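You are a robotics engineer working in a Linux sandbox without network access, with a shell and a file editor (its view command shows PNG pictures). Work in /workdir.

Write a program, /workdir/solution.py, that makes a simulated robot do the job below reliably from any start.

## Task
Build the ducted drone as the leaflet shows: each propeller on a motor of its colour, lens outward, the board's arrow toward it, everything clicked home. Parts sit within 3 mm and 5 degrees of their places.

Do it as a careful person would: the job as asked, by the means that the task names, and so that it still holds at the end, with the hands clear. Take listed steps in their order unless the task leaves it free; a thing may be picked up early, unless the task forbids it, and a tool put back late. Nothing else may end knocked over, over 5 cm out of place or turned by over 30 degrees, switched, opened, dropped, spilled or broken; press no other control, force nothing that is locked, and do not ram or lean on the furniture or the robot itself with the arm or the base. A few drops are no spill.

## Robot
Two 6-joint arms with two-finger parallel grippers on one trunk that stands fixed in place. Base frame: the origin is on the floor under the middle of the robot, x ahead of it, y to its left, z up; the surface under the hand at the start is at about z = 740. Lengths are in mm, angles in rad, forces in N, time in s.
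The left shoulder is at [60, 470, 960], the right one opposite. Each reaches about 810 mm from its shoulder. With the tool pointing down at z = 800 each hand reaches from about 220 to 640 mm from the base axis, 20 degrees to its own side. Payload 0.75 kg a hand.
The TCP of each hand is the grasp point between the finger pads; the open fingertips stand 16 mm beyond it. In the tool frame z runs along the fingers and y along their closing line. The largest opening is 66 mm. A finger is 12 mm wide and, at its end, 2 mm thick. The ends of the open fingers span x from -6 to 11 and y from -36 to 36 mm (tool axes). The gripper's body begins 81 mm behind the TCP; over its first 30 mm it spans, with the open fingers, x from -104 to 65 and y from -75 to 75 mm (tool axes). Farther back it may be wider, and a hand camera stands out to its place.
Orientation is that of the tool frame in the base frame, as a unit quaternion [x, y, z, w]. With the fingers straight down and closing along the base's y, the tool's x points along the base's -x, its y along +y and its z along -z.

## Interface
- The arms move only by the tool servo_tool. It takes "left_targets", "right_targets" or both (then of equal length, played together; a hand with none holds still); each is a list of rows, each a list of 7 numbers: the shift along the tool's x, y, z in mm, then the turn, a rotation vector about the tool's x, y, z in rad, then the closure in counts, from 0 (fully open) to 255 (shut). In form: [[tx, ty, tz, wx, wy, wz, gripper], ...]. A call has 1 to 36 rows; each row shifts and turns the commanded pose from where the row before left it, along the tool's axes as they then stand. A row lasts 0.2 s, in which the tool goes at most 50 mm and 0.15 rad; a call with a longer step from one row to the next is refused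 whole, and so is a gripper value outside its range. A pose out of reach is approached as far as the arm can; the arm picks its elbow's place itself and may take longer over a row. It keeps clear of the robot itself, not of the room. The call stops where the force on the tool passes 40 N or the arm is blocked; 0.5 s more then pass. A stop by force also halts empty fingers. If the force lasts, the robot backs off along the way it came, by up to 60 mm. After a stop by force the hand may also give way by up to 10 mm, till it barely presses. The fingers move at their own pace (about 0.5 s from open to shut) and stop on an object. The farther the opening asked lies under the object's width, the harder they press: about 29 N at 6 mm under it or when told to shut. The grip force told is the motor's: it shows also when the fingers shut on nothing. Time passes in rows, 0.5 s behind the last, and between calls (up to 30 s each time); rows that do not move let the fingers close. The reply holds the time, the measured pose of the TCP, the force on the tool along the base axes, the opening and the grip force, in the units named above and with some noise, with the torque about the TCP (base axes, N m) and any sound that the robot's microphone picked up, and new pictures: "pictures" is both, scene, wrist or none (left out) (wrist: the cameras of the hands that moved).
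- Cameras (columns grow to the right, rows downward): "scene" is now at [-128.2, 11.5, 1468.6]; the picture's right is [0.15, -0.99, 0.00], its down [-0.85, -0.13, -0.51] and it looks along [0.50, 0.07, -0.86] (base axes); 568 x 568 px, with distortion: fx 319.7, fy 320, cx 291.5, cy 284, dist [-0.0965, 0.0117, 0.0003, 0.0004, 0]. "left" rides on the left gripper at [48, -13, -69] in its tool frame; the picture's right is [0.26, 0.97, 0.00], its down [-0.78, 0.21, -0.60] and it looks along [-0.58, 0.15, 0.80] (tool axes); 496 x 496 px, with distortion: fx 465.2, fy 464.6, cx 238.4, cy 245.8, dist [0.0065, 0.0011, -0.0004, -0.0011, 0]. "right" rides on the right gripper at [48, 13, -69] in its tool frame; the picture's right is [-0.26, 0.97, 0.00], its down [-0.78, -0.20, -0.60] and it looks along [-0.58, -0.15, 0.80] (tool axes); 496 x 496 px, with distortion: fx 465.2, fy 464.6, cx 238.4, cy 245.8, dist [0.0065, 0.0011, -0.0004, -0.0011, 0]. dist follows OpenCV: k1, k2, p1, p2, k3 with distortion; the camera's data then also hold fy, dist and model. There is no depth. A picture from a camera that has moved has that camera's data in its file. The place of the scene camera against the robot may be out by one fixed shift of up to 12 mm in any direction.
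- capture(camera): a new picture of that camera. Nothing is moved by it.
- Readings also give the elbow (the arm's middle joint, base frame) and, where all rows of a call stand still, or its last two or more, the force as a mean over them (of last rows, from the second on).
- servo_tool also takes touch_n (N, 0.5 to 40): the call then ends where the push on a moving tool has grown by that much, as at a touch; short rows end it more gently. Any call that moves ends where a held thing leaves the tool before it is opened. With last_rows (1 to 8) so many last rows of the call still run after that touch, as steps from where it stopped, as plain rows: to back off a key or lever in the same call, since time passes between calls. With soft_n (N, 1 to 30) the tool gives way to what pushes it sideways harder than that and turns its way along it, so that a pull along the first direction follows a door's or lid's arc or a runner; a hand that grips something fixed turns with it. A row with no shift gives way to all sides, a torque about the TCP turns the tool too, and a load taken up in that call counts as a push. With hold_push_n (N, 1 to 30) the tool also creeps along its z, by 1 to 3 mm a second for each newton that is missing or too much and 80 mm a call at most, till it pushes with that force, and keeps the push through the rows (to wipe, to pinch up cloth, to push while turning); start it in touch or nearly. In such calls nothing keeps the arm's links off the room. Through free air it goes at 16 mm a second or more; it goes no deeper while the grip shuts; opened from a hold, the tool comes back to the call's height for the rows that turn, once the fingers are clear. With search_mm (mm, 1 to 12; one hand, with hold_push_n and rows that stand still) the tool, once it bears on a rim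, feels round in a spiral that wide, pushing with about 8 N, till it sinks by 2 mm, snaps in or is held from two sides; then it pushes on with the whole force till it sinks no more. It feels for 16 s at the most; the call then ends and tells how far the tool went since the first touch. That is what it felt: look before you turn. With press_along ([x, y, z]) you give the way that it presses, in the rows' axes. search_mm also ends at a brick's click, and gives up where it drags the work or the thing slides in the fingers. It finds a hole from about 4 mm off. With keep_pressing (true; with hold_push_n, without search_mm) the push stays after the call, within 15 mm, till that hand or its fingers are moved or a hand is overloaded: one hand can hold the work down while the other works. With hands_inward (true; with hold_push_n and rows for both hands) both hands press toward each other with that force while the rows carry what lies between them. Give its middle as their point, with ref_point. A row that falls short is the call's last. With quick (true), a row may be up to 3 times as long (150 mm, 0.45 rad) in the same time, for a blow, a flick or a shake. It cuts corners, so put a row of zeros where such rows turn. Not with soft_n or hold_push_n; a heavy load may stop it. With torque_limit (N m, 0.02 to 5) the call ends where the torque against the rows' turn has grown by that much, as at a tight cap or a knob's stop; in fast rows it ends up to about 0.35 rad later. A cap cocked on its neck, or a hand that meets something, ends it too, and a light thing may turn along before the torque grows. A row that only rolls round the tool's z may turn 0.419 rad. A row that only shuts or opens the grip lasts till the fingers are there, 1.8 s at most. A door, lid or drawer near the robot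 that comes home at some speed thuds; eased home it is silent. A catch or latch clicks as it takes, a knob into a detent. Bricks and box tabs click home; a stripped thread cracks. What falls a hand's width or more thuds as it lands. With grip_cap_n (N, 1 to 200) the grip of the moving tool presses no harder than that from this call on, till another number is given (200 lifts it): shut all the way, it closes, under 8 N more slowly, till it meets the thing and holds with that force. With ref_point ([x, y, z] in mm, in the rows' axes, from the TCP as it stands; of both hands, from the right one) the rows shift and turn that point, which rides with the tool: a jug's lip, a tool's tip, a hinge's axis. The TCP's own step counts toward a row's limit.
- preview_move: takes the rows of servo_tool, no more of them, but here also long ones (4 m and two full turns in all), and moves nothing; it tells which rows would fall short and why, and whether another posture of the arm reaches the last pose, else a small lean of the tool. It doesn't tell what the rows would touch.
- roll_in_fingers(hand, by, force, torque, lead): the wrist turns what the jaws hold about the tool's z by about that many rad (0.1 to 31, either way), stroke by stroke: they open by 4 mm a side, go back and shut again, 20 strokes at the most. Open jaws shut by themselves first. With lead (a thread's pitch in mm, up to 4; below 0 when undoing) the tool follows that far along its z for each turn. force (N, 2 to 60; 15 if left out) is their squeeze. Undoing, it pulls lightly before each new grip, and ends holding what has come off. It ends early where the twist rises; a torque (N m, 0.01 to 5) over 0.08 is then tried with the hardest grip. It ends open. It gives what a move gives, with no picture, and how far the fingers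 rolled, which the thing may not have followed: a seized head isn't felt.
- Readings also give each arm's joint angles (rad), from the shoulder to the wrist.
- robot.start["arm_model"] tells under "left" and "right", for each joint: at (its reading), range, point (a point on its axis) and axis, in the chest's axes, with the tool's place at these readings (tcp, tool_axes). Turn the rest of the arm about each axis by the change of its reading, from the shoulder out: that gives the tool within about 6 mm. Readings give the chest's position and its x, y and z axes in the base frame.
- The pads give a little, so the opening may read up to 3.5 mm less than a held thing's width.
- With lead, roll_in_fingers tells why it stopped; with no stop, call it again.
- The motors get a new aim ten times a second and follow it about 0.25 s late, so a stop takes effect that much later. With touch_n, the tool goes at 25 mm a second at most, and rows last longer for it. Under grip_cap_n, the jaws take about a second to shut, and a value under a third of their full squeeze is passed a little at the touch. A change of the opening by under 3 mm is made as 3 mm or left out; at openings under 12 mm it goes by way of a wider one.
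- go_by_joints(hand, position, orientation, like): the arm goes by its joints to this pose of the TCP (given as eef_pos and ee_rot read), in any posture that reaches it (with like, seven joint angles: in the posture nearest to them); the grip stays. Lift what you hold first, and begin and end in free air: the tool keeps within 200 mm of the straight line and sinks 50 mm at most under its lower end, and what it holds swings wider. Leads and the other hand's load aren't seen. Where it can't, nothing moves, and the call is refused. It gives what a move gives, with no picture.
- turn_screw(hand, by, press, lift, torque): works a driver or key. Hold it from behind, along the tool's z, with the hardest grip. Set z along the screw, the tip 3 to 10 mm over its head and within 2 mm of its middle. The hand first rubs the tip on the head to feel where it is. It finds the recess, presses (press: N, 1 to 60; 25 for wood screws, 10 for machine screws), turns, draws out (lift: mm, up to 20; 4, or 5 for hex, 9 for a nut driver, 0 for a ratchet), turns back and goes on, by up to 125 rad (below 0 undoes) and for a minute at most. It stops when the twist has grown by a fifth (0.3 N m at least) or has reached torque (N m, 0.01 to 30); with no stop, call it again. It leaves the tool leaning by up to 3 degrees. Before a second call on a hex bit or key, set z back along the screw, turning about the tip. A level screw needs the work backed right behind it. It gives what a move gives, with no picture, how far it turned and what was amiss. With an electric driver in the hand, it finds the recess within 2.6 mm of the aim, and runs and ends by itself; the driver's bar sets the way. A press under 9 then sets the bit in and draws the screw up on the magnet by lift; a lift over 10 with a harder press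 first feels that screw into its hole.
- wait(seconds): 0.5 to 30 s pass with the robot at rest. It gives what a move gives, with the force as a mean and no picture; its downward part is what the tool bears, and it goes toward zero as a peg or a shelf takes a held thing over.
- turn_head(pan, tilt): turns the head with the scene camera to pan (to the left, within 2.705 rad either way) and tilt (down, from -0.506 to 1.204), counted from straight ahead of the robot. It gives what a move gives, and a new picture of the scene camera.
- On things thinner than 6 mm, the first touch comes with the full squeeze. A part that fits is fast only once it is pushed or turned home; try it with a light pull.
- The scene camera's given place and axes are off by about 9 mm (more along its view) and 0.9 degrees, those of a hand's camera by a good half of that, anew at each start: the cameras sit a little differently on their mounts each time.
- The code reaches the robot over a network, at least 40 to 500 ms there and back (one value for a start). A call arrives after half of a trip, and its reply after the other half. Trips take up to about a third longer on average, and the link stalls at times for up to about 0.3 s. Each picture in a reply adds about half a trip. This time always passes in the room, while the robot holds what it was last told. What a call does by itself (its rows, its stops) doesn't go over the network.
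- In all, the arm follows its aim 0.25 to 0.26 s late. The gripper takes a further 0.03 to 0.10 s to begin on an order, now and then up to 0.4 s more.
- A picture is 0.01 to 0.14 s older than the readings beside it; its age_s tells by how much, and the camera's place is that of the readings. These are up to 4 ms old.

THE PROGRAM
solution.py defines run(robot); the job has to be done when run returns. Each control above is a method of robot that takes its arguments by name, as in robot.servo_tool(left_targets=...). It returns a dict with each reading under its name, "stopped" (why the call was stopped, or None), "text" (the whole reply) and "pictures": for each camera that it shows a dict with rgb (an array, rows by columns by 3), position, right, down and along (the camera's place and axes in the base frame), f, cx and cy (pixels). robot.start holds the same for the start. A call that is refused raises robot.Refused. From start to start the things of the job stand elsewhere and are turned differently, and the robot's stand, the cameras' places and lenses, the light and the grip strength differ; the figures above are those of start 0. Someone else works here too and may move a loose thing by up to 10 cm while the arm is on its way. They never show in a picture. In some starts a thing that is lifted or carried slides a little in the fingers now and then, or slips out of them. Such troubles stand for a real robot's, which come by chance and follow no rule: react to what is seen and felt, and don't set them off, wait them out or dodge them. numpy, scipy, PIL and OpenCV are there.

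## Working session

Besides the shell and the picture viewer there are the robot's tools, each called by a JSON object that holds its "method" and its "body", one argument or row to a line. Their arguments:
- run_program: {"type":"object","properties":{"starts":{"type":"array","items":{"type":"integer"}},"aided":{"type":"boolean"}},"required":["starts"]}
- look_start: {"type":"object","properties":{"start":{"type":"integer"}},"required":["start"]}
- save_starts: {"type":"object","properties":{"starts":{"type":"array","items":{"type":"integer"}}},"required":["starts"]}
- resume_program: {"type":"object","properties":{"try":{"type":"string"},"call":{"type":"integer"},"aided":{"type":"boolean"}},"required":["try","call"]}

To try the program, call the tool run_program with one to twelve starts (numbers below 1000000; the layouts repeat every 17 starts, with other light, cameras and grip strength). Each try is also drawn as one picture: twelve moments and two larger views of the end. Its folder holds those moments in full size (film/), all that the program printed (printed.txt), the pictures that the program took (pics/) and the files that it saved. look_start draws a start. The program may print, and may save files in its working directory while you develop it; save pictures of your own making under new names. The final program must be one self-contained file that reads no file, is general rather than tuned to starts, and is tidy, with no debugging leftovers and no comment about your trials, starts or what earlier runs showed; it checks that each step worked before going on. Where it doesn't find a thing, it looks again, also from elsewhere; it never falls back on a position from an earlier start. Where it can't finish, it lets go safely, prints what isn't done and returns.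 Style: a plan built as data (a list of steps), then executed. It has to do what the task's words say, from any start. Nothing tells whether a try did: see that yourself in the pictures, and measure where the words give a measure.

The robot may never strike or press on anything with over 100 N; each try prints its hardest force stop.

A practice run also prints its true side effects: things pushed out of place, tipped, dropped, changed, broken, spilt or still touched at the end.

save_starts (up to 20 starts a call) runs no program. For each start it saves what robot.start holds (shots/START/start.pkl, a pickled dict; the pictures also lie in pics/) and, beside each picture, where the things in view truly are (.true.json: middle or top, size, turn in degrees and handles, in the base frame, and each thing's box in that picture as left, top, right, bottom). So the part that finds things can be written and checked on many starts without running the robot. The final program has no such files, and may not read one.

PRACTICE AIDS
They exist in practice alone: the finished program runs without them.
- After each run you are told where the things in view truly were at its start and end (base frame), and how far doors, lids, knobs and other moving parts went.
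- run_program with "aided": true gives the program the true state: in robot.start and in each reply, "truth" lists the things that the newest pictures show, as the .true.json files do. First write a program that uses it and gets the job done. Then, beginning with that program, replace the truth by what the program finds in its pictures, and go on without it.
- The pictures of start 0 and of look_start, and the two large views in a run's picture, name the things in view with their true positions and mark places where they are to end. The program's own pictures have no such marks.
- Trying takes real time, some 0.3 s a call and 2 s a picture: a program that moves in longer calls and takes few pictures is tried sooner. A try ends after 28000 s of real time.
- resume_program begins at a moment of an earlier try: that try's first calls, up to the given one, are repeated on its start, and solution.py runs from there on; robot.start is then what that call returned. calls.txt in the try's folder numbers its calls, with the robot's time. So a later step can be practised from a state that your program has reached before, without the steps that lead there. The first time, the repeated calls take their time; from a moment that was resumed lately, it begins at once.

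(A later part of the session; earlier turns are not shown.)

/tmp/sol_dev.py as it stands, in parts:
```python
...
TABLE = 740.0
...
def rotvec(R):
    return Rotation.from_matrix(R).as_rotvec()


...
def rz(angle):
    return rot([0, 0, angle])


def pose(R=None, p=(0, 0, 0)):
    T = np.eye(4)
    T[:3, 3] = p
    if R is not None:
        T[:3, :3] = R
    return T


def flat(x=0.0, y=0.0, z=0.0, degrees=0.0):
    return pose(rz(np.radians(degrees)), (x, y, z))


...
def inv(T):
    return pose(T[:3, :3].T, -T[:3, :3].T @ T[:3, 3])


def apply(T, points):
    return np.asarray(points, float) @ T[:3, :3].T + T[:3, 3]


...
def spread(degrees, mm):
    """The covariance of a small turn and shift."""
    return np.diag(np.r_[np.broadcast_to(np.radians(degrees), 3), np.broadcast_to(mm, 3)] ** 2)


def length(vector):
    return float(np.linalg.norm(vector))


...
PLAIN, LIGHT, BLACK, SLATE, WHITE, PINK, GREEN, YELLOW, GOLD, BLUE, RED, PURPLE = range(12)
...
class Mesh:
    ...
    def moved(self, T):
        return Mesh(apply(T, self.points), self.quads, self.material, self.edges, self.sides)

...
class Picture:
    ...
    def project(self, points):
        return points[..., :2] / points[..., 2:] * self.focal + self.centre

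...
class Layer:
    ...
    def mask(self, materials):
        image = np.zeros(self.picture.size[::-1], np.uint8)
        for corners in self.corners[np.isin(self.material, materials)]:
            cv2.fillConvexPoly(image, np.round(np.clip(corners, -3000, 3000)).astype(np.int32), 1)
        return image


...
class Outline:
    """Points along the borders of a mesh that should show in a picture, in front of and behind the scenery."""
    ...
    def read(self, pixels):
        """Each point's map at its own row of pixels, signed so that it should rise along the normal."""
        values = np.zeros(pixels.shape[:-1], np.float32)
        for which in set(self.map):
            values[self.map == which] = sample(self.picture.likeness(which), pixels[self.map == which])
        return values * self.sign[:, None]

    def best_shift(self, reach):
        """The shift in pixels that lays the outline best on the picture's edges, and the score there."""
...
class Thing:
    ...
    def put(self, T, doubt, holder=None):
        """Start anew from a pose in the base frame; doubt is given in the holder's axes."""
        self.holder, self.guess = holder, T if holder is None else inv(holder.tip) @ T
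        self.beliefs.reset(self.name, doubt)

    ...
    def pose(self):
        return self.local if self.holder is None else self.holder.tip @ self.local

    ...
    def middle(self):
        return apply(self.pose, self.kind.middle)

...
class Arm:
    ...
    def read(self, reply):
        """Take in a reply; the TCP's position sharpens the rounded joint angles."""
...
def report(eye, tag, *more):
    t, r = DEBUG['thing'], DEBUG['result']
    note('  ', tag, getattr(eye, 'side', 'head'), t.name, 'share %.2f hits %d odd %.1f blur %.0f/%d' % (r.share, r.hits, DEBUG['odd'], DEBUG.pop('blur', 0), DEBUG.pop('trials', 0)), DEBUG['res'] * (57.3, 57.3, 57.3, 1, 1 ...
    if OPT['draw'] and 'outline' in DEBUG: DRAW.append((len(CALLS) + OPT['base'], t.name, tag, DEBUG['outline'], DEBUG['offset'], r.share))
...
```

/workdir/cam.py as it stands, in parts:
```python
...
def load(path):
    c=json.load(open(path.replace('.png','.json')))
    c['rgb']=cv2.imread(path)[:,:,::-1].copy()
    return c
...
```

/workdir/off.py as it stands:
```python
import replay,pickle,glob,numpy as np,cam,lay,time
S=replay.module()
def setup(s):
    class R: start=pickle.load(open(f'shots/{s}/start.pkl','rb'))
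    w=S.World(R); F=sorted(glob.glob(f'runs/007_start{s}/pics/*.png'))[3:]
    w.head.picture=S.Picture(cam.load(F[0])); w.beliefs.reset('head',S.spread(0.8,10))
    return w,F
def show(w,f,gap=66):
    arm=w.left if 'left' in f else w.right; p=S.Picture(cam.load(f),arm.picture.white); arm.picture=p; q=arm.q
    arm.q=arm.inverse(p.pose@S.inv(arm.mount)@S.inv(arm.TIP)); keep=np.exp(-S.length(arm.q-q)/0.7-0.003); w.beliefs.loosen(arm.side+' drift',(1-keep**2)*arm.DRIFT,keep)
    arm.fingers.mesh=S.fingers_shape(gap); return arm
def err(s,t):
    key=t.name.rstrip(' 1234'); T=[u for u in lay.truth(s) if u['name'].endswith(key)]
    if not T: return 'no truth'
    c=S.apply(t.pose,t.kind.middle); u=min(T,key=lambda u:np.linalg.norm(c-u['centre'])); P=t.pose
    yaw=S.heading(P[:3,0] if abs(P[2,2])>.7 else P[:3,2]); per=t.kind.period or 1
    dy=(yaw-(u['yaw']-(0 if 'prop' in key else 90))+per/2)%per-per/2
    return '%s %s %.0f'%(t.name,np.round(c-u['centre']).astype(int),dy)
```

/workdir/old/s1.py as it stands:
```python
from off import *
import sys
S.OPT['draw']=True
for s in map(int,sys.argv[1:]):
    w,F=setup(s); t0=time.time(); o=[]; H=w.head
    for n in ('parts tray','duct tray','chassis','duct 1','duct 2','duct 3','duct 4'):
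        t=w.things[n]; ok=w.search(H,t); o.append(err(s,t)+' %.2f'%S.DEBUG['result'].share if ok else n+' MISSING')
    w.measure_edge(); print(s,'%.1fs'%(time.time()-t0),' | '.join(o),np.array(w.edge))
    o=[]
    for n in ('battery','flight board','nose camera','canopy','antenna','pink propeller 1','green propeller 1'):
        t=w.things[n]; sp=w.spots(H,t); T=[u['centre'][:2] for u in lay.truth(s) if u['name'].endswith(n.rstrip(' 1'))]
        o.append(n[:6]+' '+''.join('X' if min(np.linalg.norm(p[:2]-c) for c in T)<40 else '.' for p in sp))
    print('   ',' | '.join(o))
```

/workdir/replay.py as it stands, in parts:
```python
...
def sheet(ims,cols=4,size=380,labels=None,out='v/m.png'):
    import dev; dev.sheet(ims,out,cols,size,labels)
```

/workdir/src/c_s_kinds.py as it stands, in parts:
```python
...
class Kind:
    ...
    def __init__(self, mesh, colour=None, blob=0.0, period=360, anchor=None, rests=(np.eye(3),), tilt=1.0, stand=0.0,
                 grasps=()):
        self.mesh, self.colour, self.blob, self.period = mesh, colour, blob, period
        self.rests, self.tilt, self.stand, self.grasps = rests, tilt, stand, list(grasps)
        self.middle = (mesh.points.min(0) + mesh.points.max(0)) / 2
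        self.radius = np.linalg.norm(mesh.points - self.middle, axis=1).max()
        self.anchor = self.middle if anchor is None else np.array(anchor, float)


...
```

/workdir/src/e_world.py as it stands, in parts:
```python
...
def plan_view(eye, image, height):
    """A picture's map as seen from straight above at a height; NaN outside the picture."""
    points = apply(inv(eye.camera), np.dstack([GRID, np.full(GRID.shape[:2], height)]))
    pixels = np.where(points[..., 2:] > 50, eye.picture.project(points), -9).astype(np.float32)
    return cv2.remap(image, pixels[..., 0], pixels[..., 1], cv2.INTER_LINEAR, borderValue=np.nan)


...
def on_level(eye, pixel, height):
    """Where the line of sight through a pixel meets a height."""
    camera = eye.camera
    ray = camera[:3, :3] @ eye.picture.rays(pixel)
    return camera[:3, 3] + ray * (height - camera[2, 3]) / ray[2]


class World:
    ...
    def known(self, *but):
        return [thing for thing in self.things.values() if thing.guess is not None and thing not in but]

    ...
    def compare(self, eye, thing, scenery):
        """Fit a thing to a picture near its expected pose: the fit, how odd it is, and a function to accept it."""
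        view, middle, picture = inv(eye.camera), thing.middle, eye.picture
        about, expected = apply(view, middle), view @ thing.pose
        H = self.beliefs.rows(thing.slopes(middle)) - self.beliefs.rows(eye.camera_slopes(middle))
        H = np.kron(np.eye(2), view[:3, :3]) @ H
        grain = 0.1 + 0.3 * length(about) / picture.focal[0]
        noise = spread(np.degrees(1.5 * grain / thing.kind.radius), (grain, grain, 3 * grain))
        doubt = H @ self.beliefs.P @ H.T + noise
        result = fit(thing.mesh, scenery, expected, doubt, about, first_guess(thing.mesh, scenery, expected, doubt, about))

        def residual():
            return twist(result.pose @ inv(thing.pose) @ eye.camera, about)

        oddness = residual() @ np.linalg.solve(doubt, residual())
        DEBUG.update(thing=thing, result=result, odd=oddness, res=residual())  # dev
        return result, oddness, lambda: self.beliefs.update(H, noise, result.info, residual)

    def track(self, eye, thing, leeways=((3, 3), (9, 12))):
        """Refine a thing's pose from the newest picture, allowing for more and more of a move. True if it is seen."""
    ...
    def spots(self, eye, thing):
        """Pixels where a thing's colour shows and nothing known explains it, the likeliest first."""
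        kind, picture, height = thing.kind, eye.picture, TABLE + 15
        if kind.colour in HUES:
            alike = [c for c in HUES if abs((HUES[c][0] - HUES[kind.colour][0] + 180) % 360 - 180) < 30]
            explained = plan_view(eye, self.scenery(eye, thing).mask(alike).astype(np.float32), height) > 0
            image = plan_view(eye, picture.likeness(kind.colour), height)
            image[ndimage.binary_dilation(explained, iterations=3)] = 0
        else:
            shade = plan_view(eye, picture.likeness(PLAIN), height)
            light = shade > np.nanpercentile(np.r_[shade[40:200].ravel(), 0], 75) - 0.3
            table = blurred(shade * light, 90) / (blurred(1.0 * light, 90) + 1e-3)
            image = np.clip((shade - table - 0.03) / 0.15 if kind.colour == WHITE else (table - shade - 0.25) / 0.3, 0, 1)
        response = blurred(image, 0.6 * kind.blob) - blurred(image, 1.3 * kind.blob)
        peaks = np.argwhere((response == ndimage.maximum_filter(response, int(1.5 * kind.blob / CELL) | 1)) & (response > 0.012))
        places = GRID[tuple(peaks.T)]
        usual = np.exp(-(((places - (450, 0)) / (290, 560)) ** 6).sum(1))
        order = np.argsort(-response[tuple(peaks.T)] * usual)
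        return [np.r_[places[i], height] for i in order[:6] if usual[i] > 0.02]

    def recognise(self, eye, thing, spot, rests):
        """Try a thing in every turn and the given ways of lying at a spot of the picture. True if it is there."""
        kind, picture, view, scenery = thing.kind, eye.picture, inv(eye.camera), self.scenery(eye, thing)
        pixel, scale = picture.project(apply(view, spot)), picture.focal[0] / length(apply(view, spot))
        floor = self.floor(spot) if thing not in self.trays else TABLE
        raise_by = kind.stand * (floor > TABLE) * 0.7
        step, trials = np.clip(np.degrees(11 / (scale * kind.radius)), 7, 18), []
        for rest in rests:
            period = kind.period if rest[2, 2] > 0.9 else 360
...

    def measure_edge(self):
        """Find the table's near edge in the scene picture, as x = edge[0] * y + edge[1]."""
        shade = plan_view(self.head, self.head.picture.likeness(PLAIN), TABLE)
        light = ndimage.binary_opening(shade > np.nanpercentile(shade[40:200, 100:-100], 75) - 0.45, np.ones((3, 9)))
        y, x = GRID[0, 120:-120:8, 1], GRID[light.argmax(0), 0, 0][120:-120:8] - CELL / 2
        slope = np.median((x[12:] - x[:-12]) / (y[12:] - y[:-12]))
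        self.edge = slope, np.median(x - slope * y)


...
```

View /workdir/v/m.png

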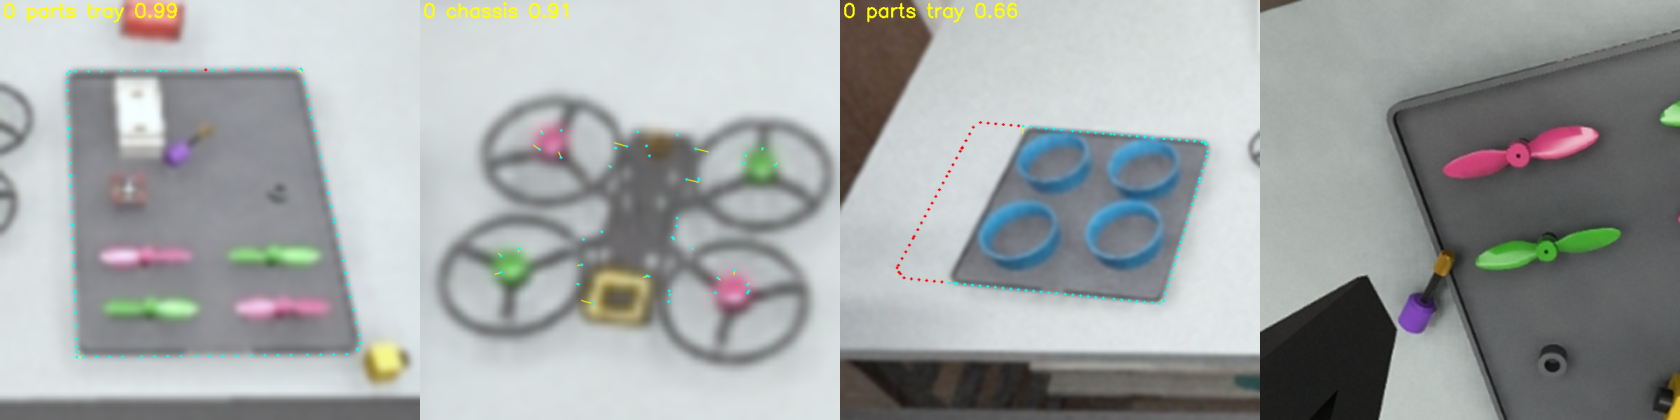

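```bash
cd /workdir; python - <<'E'
s=open('src/e_world.py').read()
a=s.index("    def recognise("); b=s.index("    def measure_edge")
s=s[:a]+'''    def guesses(self, eye, thing, scenery, spot, rests):
        """The likeliest poses of a thing at a spot of the picture, out of all turns and the given ways of lying."""
        kind, picture, view = thing.kind, eye.picture, inv(eye.camera)
        pixel, scale = picture.project(apply(view, spot)), picture.focal[0] / length(apply(view, spot))
        floor = TABLE if thing in self.trays else self.floor(spot)
        step, trials = np.clip(np.degrees(10 / (scale * kind.radius)), 6, 15), []
        for rest in rests:
            period = kind.period if rest[2, 2] > 0.9 else 360
            for yaw in np.linspace(0, period, max(round(period / step), 1), endpoint=False):
                T = pose(rz(np.radians(yaw)) @ rest)
                anchor = apply(T, kind.anchor)
                height = floor + 0.7 * kind.stand * (floor > TABLE) + anchor[2] - apply(T, kind.mesh.points)[:, 2].min()
                T[:3, 3] = on_level(eye, pixel, height) - anchor
                shift, score = Outline(thing.mesh.moved(view @ T), scenery, 3).best_shift(scale * (0.7 * kind.blob + 4))
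                T[:3, 3] = on_level(eye, pixel + shift, height) - anchor
                trials.append((score, T))
        twins = [other.middle for other in self.known(thing) if other.kind.colour == kind.colour]
        return [T for score, T in sorted(trials, key=lambda trial: -trial[0])[:5]
                if score > 0.15 and all(length(apply(T, kind.middle) - twin) > 12 for twin in twins)]

    def choose(self, eye, thing, scenery, guesses):
        """Of several poses, the one that fits best after a little shifting and turning: its fit and the pose."""
        kind, options = thing.kind, []
        for T in guesses:
            thing.put(T, kind.doubt)
            result = self.compare(eye, thing, scenery)[0]
            found = eye.camera @ result.pose
            pixel = eye.picture.project(apply(result.pose, kind.middle))
            T = flat(degrees=np.degrees(rotvec(found[:3, :3] @ T[:3, :3].T)[2])) @ T
            T[:3, 3] += on_level(eye, pixel, thing.middle[2]) - apply(T, kind.middle)
            options.append((result, T))
            report(eye, '  option')  # dev
        return max(options, key=lambda option: option[0].merit)

    def search(self, eye, thing, spots=None):
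        """Look for a thing at the given spots, or all over the newest picture. True if it is found."""
        thing.guess = thing.holder = None
        kind, scenery, options = thing.kind, self.scenery(eye, thing), []
        spots = self.spots(eye, thing) if spots is None else spots
        for rests, spot in itertools.product((kind.rests[:1], kind.rests[1:]), spots[:4]):
            guesses = self.guesses(eye, thing, scenery, spot, rests)
            if guesses:
                result, T = self.choose(eye, thing, scenery, guesses)
                size = kind.radius * eye.picture.focal[0] / length(apply(result.pose, kind.middle))
                if result.share > 0.65 and result.hits > 0.5 * size:
                    options.append((result.merit, T))
                    if result.share > 0.85:
                        break
        if options:
            thing.put(max(options, key=lambda option: option[0])[1], kind.doubt)
            if self.track(eye, thing, ()):
                return True
        thing.guess = None
        return False

'''+s[b:]
s=s.replace('''            image = np.clip((shade - table - 0.03) / 0.15 if''','''            table -= 0.3 * (plan_view(eye, self.scenery(eye, thing).mask([SLATE]).astype(np.float32), height) > 0.9)
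            image = np.clip((shade - table - 0.03) / 0.15 if''')
s=s.replace('''        grain = 0.1 + 0.3 * length(about) / picture.focal[0]
        noise = spread(np.degrees(1.5 * grain / thing.kind.radius), (grain, grain, 3 * grain))''','''        grain = 0.07 + 0.4 * length(about) / picture.focal[0]
        slant = 1.5 * grain / min(thing.kind.radius, 60)
        noise = spread(np.degrees(slant), (grain, grain, 0.4 * slant * length(about)))''')
s=s.replace("        self.beliefs.update","        self.beliefs.update")
open('src/e_world.py','w').write(s)
s=open('src/c_s_kinds.py').read()
s=s.replace("        self.middle = (mesh","        self.doubt = spread((tilt, tilt, 6), (6, 6, 0.3 + tilt / 2 + stand / 2))\n        self.middle = (mesh")
open('src/c_s_kinds.py','w').write(s)
E
python old/s1.py 1 3 4 8 10 13 15 16; python - <<'E'
from off import *
ims=[]
for s in (1,3,4,8,10,13,15,16):
    w,F=setup(s); S.GRID=np.stack(np.meshgrid(np.arange(500,1000,2.5),np.arange(-450,450,2.5),indexing='ij'),-1)
    im=np.nan_to_num(S.plan_view(w.head,w.head.picture.rgb,740)).clip(0,255).astype(np.uint8); im[::40,::4]=(255,0,0); im[::4,20::40]=(255,0,0); ims.append(im[::-1,::-1])
replay.sheet(ims,cols=4,size=360,labels=(1,3,4,8,10,13,15,16))
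E
```

```text
1 2.5s parts tray [ -2 -14   0] -1 0.98 | duct tray [  2 -16   0] -1 1.00 | chassis [  3 -17   0] -0 0.95 | duct 1 [  3 -18   0] 0 0.95 | duct 2 [  3 -17   0] -0 0.97 | duct 3 [  3 -17   0] 0 0.93 | duct 4 [  2 -17   0] -0 1.00 [  0.01 219.79]
    batter X... | flight ...X. | nose c X..... | canopy X..... | antenn X | pink p XX | green  XX..
3 3.0s parts tray [-19   4   0] -1 0.99 | duct tray [-9  6  0] -1 0.99 | chassis [-10   5   0] -1 0.97 | duct 1 [-7  6  0] -0 0.91 | duct 2 [-7  8  0] -0 0.94 | duct 3 [-9  7  0] 0 0.90 | duct 4 [-10   6   0] 0 0.95 [  0.01 274.58]
    batter X..... | flight ..X... | nose c X..... | canopy X..... | antenn X | pink p XX... | green  XX.
4 3.0s parts tray [12 19  0] 0 1.00 | duct tray [14 22  1] 1 0.96 | chassis [17 23  0] 1 0.94 | duct 1 [14 23  0] 0 1.00 | duct 2 [16 23  0] 0 0.95 | duct 3 [14 22  0] -0 0.96 | duct 4 [15 22  0] -0 1.00 [  0.   251.25]
    batter X.. | flight ..X. | nose c X..... | canopy .X.... | antenn X. | pink p XX. | green  XX.
8 2.5s parts tray [-26  15   0] 0 0.96 | duct tray [-25  15   0] 1 0.99 | chassis [-23  15   0] -180 0.87 | duct 1 [-25  15   0] -0 0.97 | duct 2 [-25  14   0] 0 0.94 | duct 3 [-24  14   0] -0 0.93 | duct 4 [-24  14   0] -0 1.00 [  0.   216.25]
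    batter X..... | flight ..X... | nose c X..... | canopy ...... | antenn .. | pink p XX.... | green  XX...
10 2.6s parts tray [-5 16  0] 0 0.98 | duct tray [-4 20  1] 1 1.00 | chassis [ 0 19  0] 0 0.97 | duct 1 [-3 23  0] 0 0.97 | duct 2 [-2 22  0] 0 0.97 | duct 3 [-4 21  0] -0 1.00 | duct 4 [-3 19  0] 0 1.00 [ -0.01 214.9 ]
    batter X... | flight ...X | nose c X..... | canopy X..... | antenn X | pink p XX.. | green  XX..
13 2.6s parts tray [2 1 0] 0 0.99 | duct tray [-1  3  1] 1 1.00 | chassis [5 3 0] 1 0.97 | duct 1 [0 4 0] -0 0.94 | duct 2 [-1  5  0] -0 0.94 | duct 3 [-1  3  0] -0 1.00 | duct 4 [1 3 0] -0 1.00 [ -0.01 238.75]
    batter X... | flight ..X.. | nose c X..... | canopy X..... | antenn X | pink p XX. | green  XX..
15 2.4s parts tray [10  4  0] 0 1.00 | no truth 1.00 | chassis [15  9  0] -1 0.92 | duct 1 [14 13  0] 0 0.97 | duct 2 [14 14  0] 0 0.97 | duct 3 [11 12  0] 0 1.00 | duct 4 [11 13  0] 0 0.97 [  0.   246.25]
    batter X. | flight ..X | nose c X..... | canopy .X.... | antenn X | pink p XX.. | green  XX
16 1.7s parts tray [-7 20  0] 0 0.99 | duct tray [-7 23  1] 0 0.98 | chassis [-3 22  0] 0 0.92 | duct 1 [-5 24  0] -0 0.97 | duct 2 [-6 26  0] 0 0.97 | duct 3 [-5 23  0] 0 1.00 | duct 4 [-8 24  0] 0 0.93 [ -0.01 214.17]
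    batter X... | flight ....X | nose c X..... | canopy X..... | antenn X. | pink p XX.. | green  XX..
```

View /workdir/v/m.png

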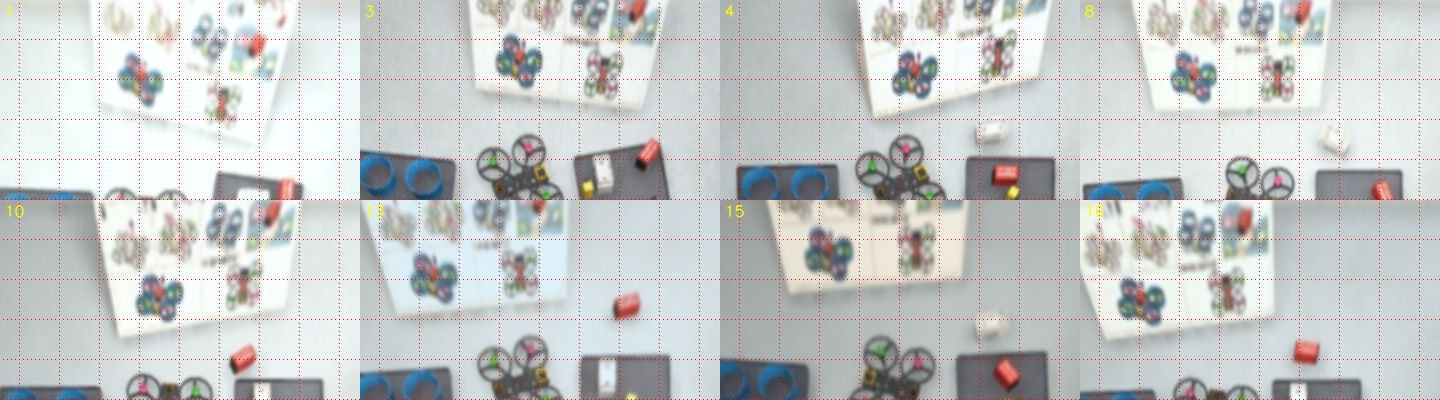

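```bash
cd /workdir; python - <<'E'
from off import *
ims=[]
w,F=setup(8); a=cam.load(F[0])['rgb']; ims+=[a[170:330,310:470],cam.load(F[13])['rgb'],cam.load(F[14])['rgb']]
w,F=setup(15); ims+=[cam.load(F[14])['rgb']]
replay.sheet(ims,cols=4,size=420)
E
```

```text
(no output)
```

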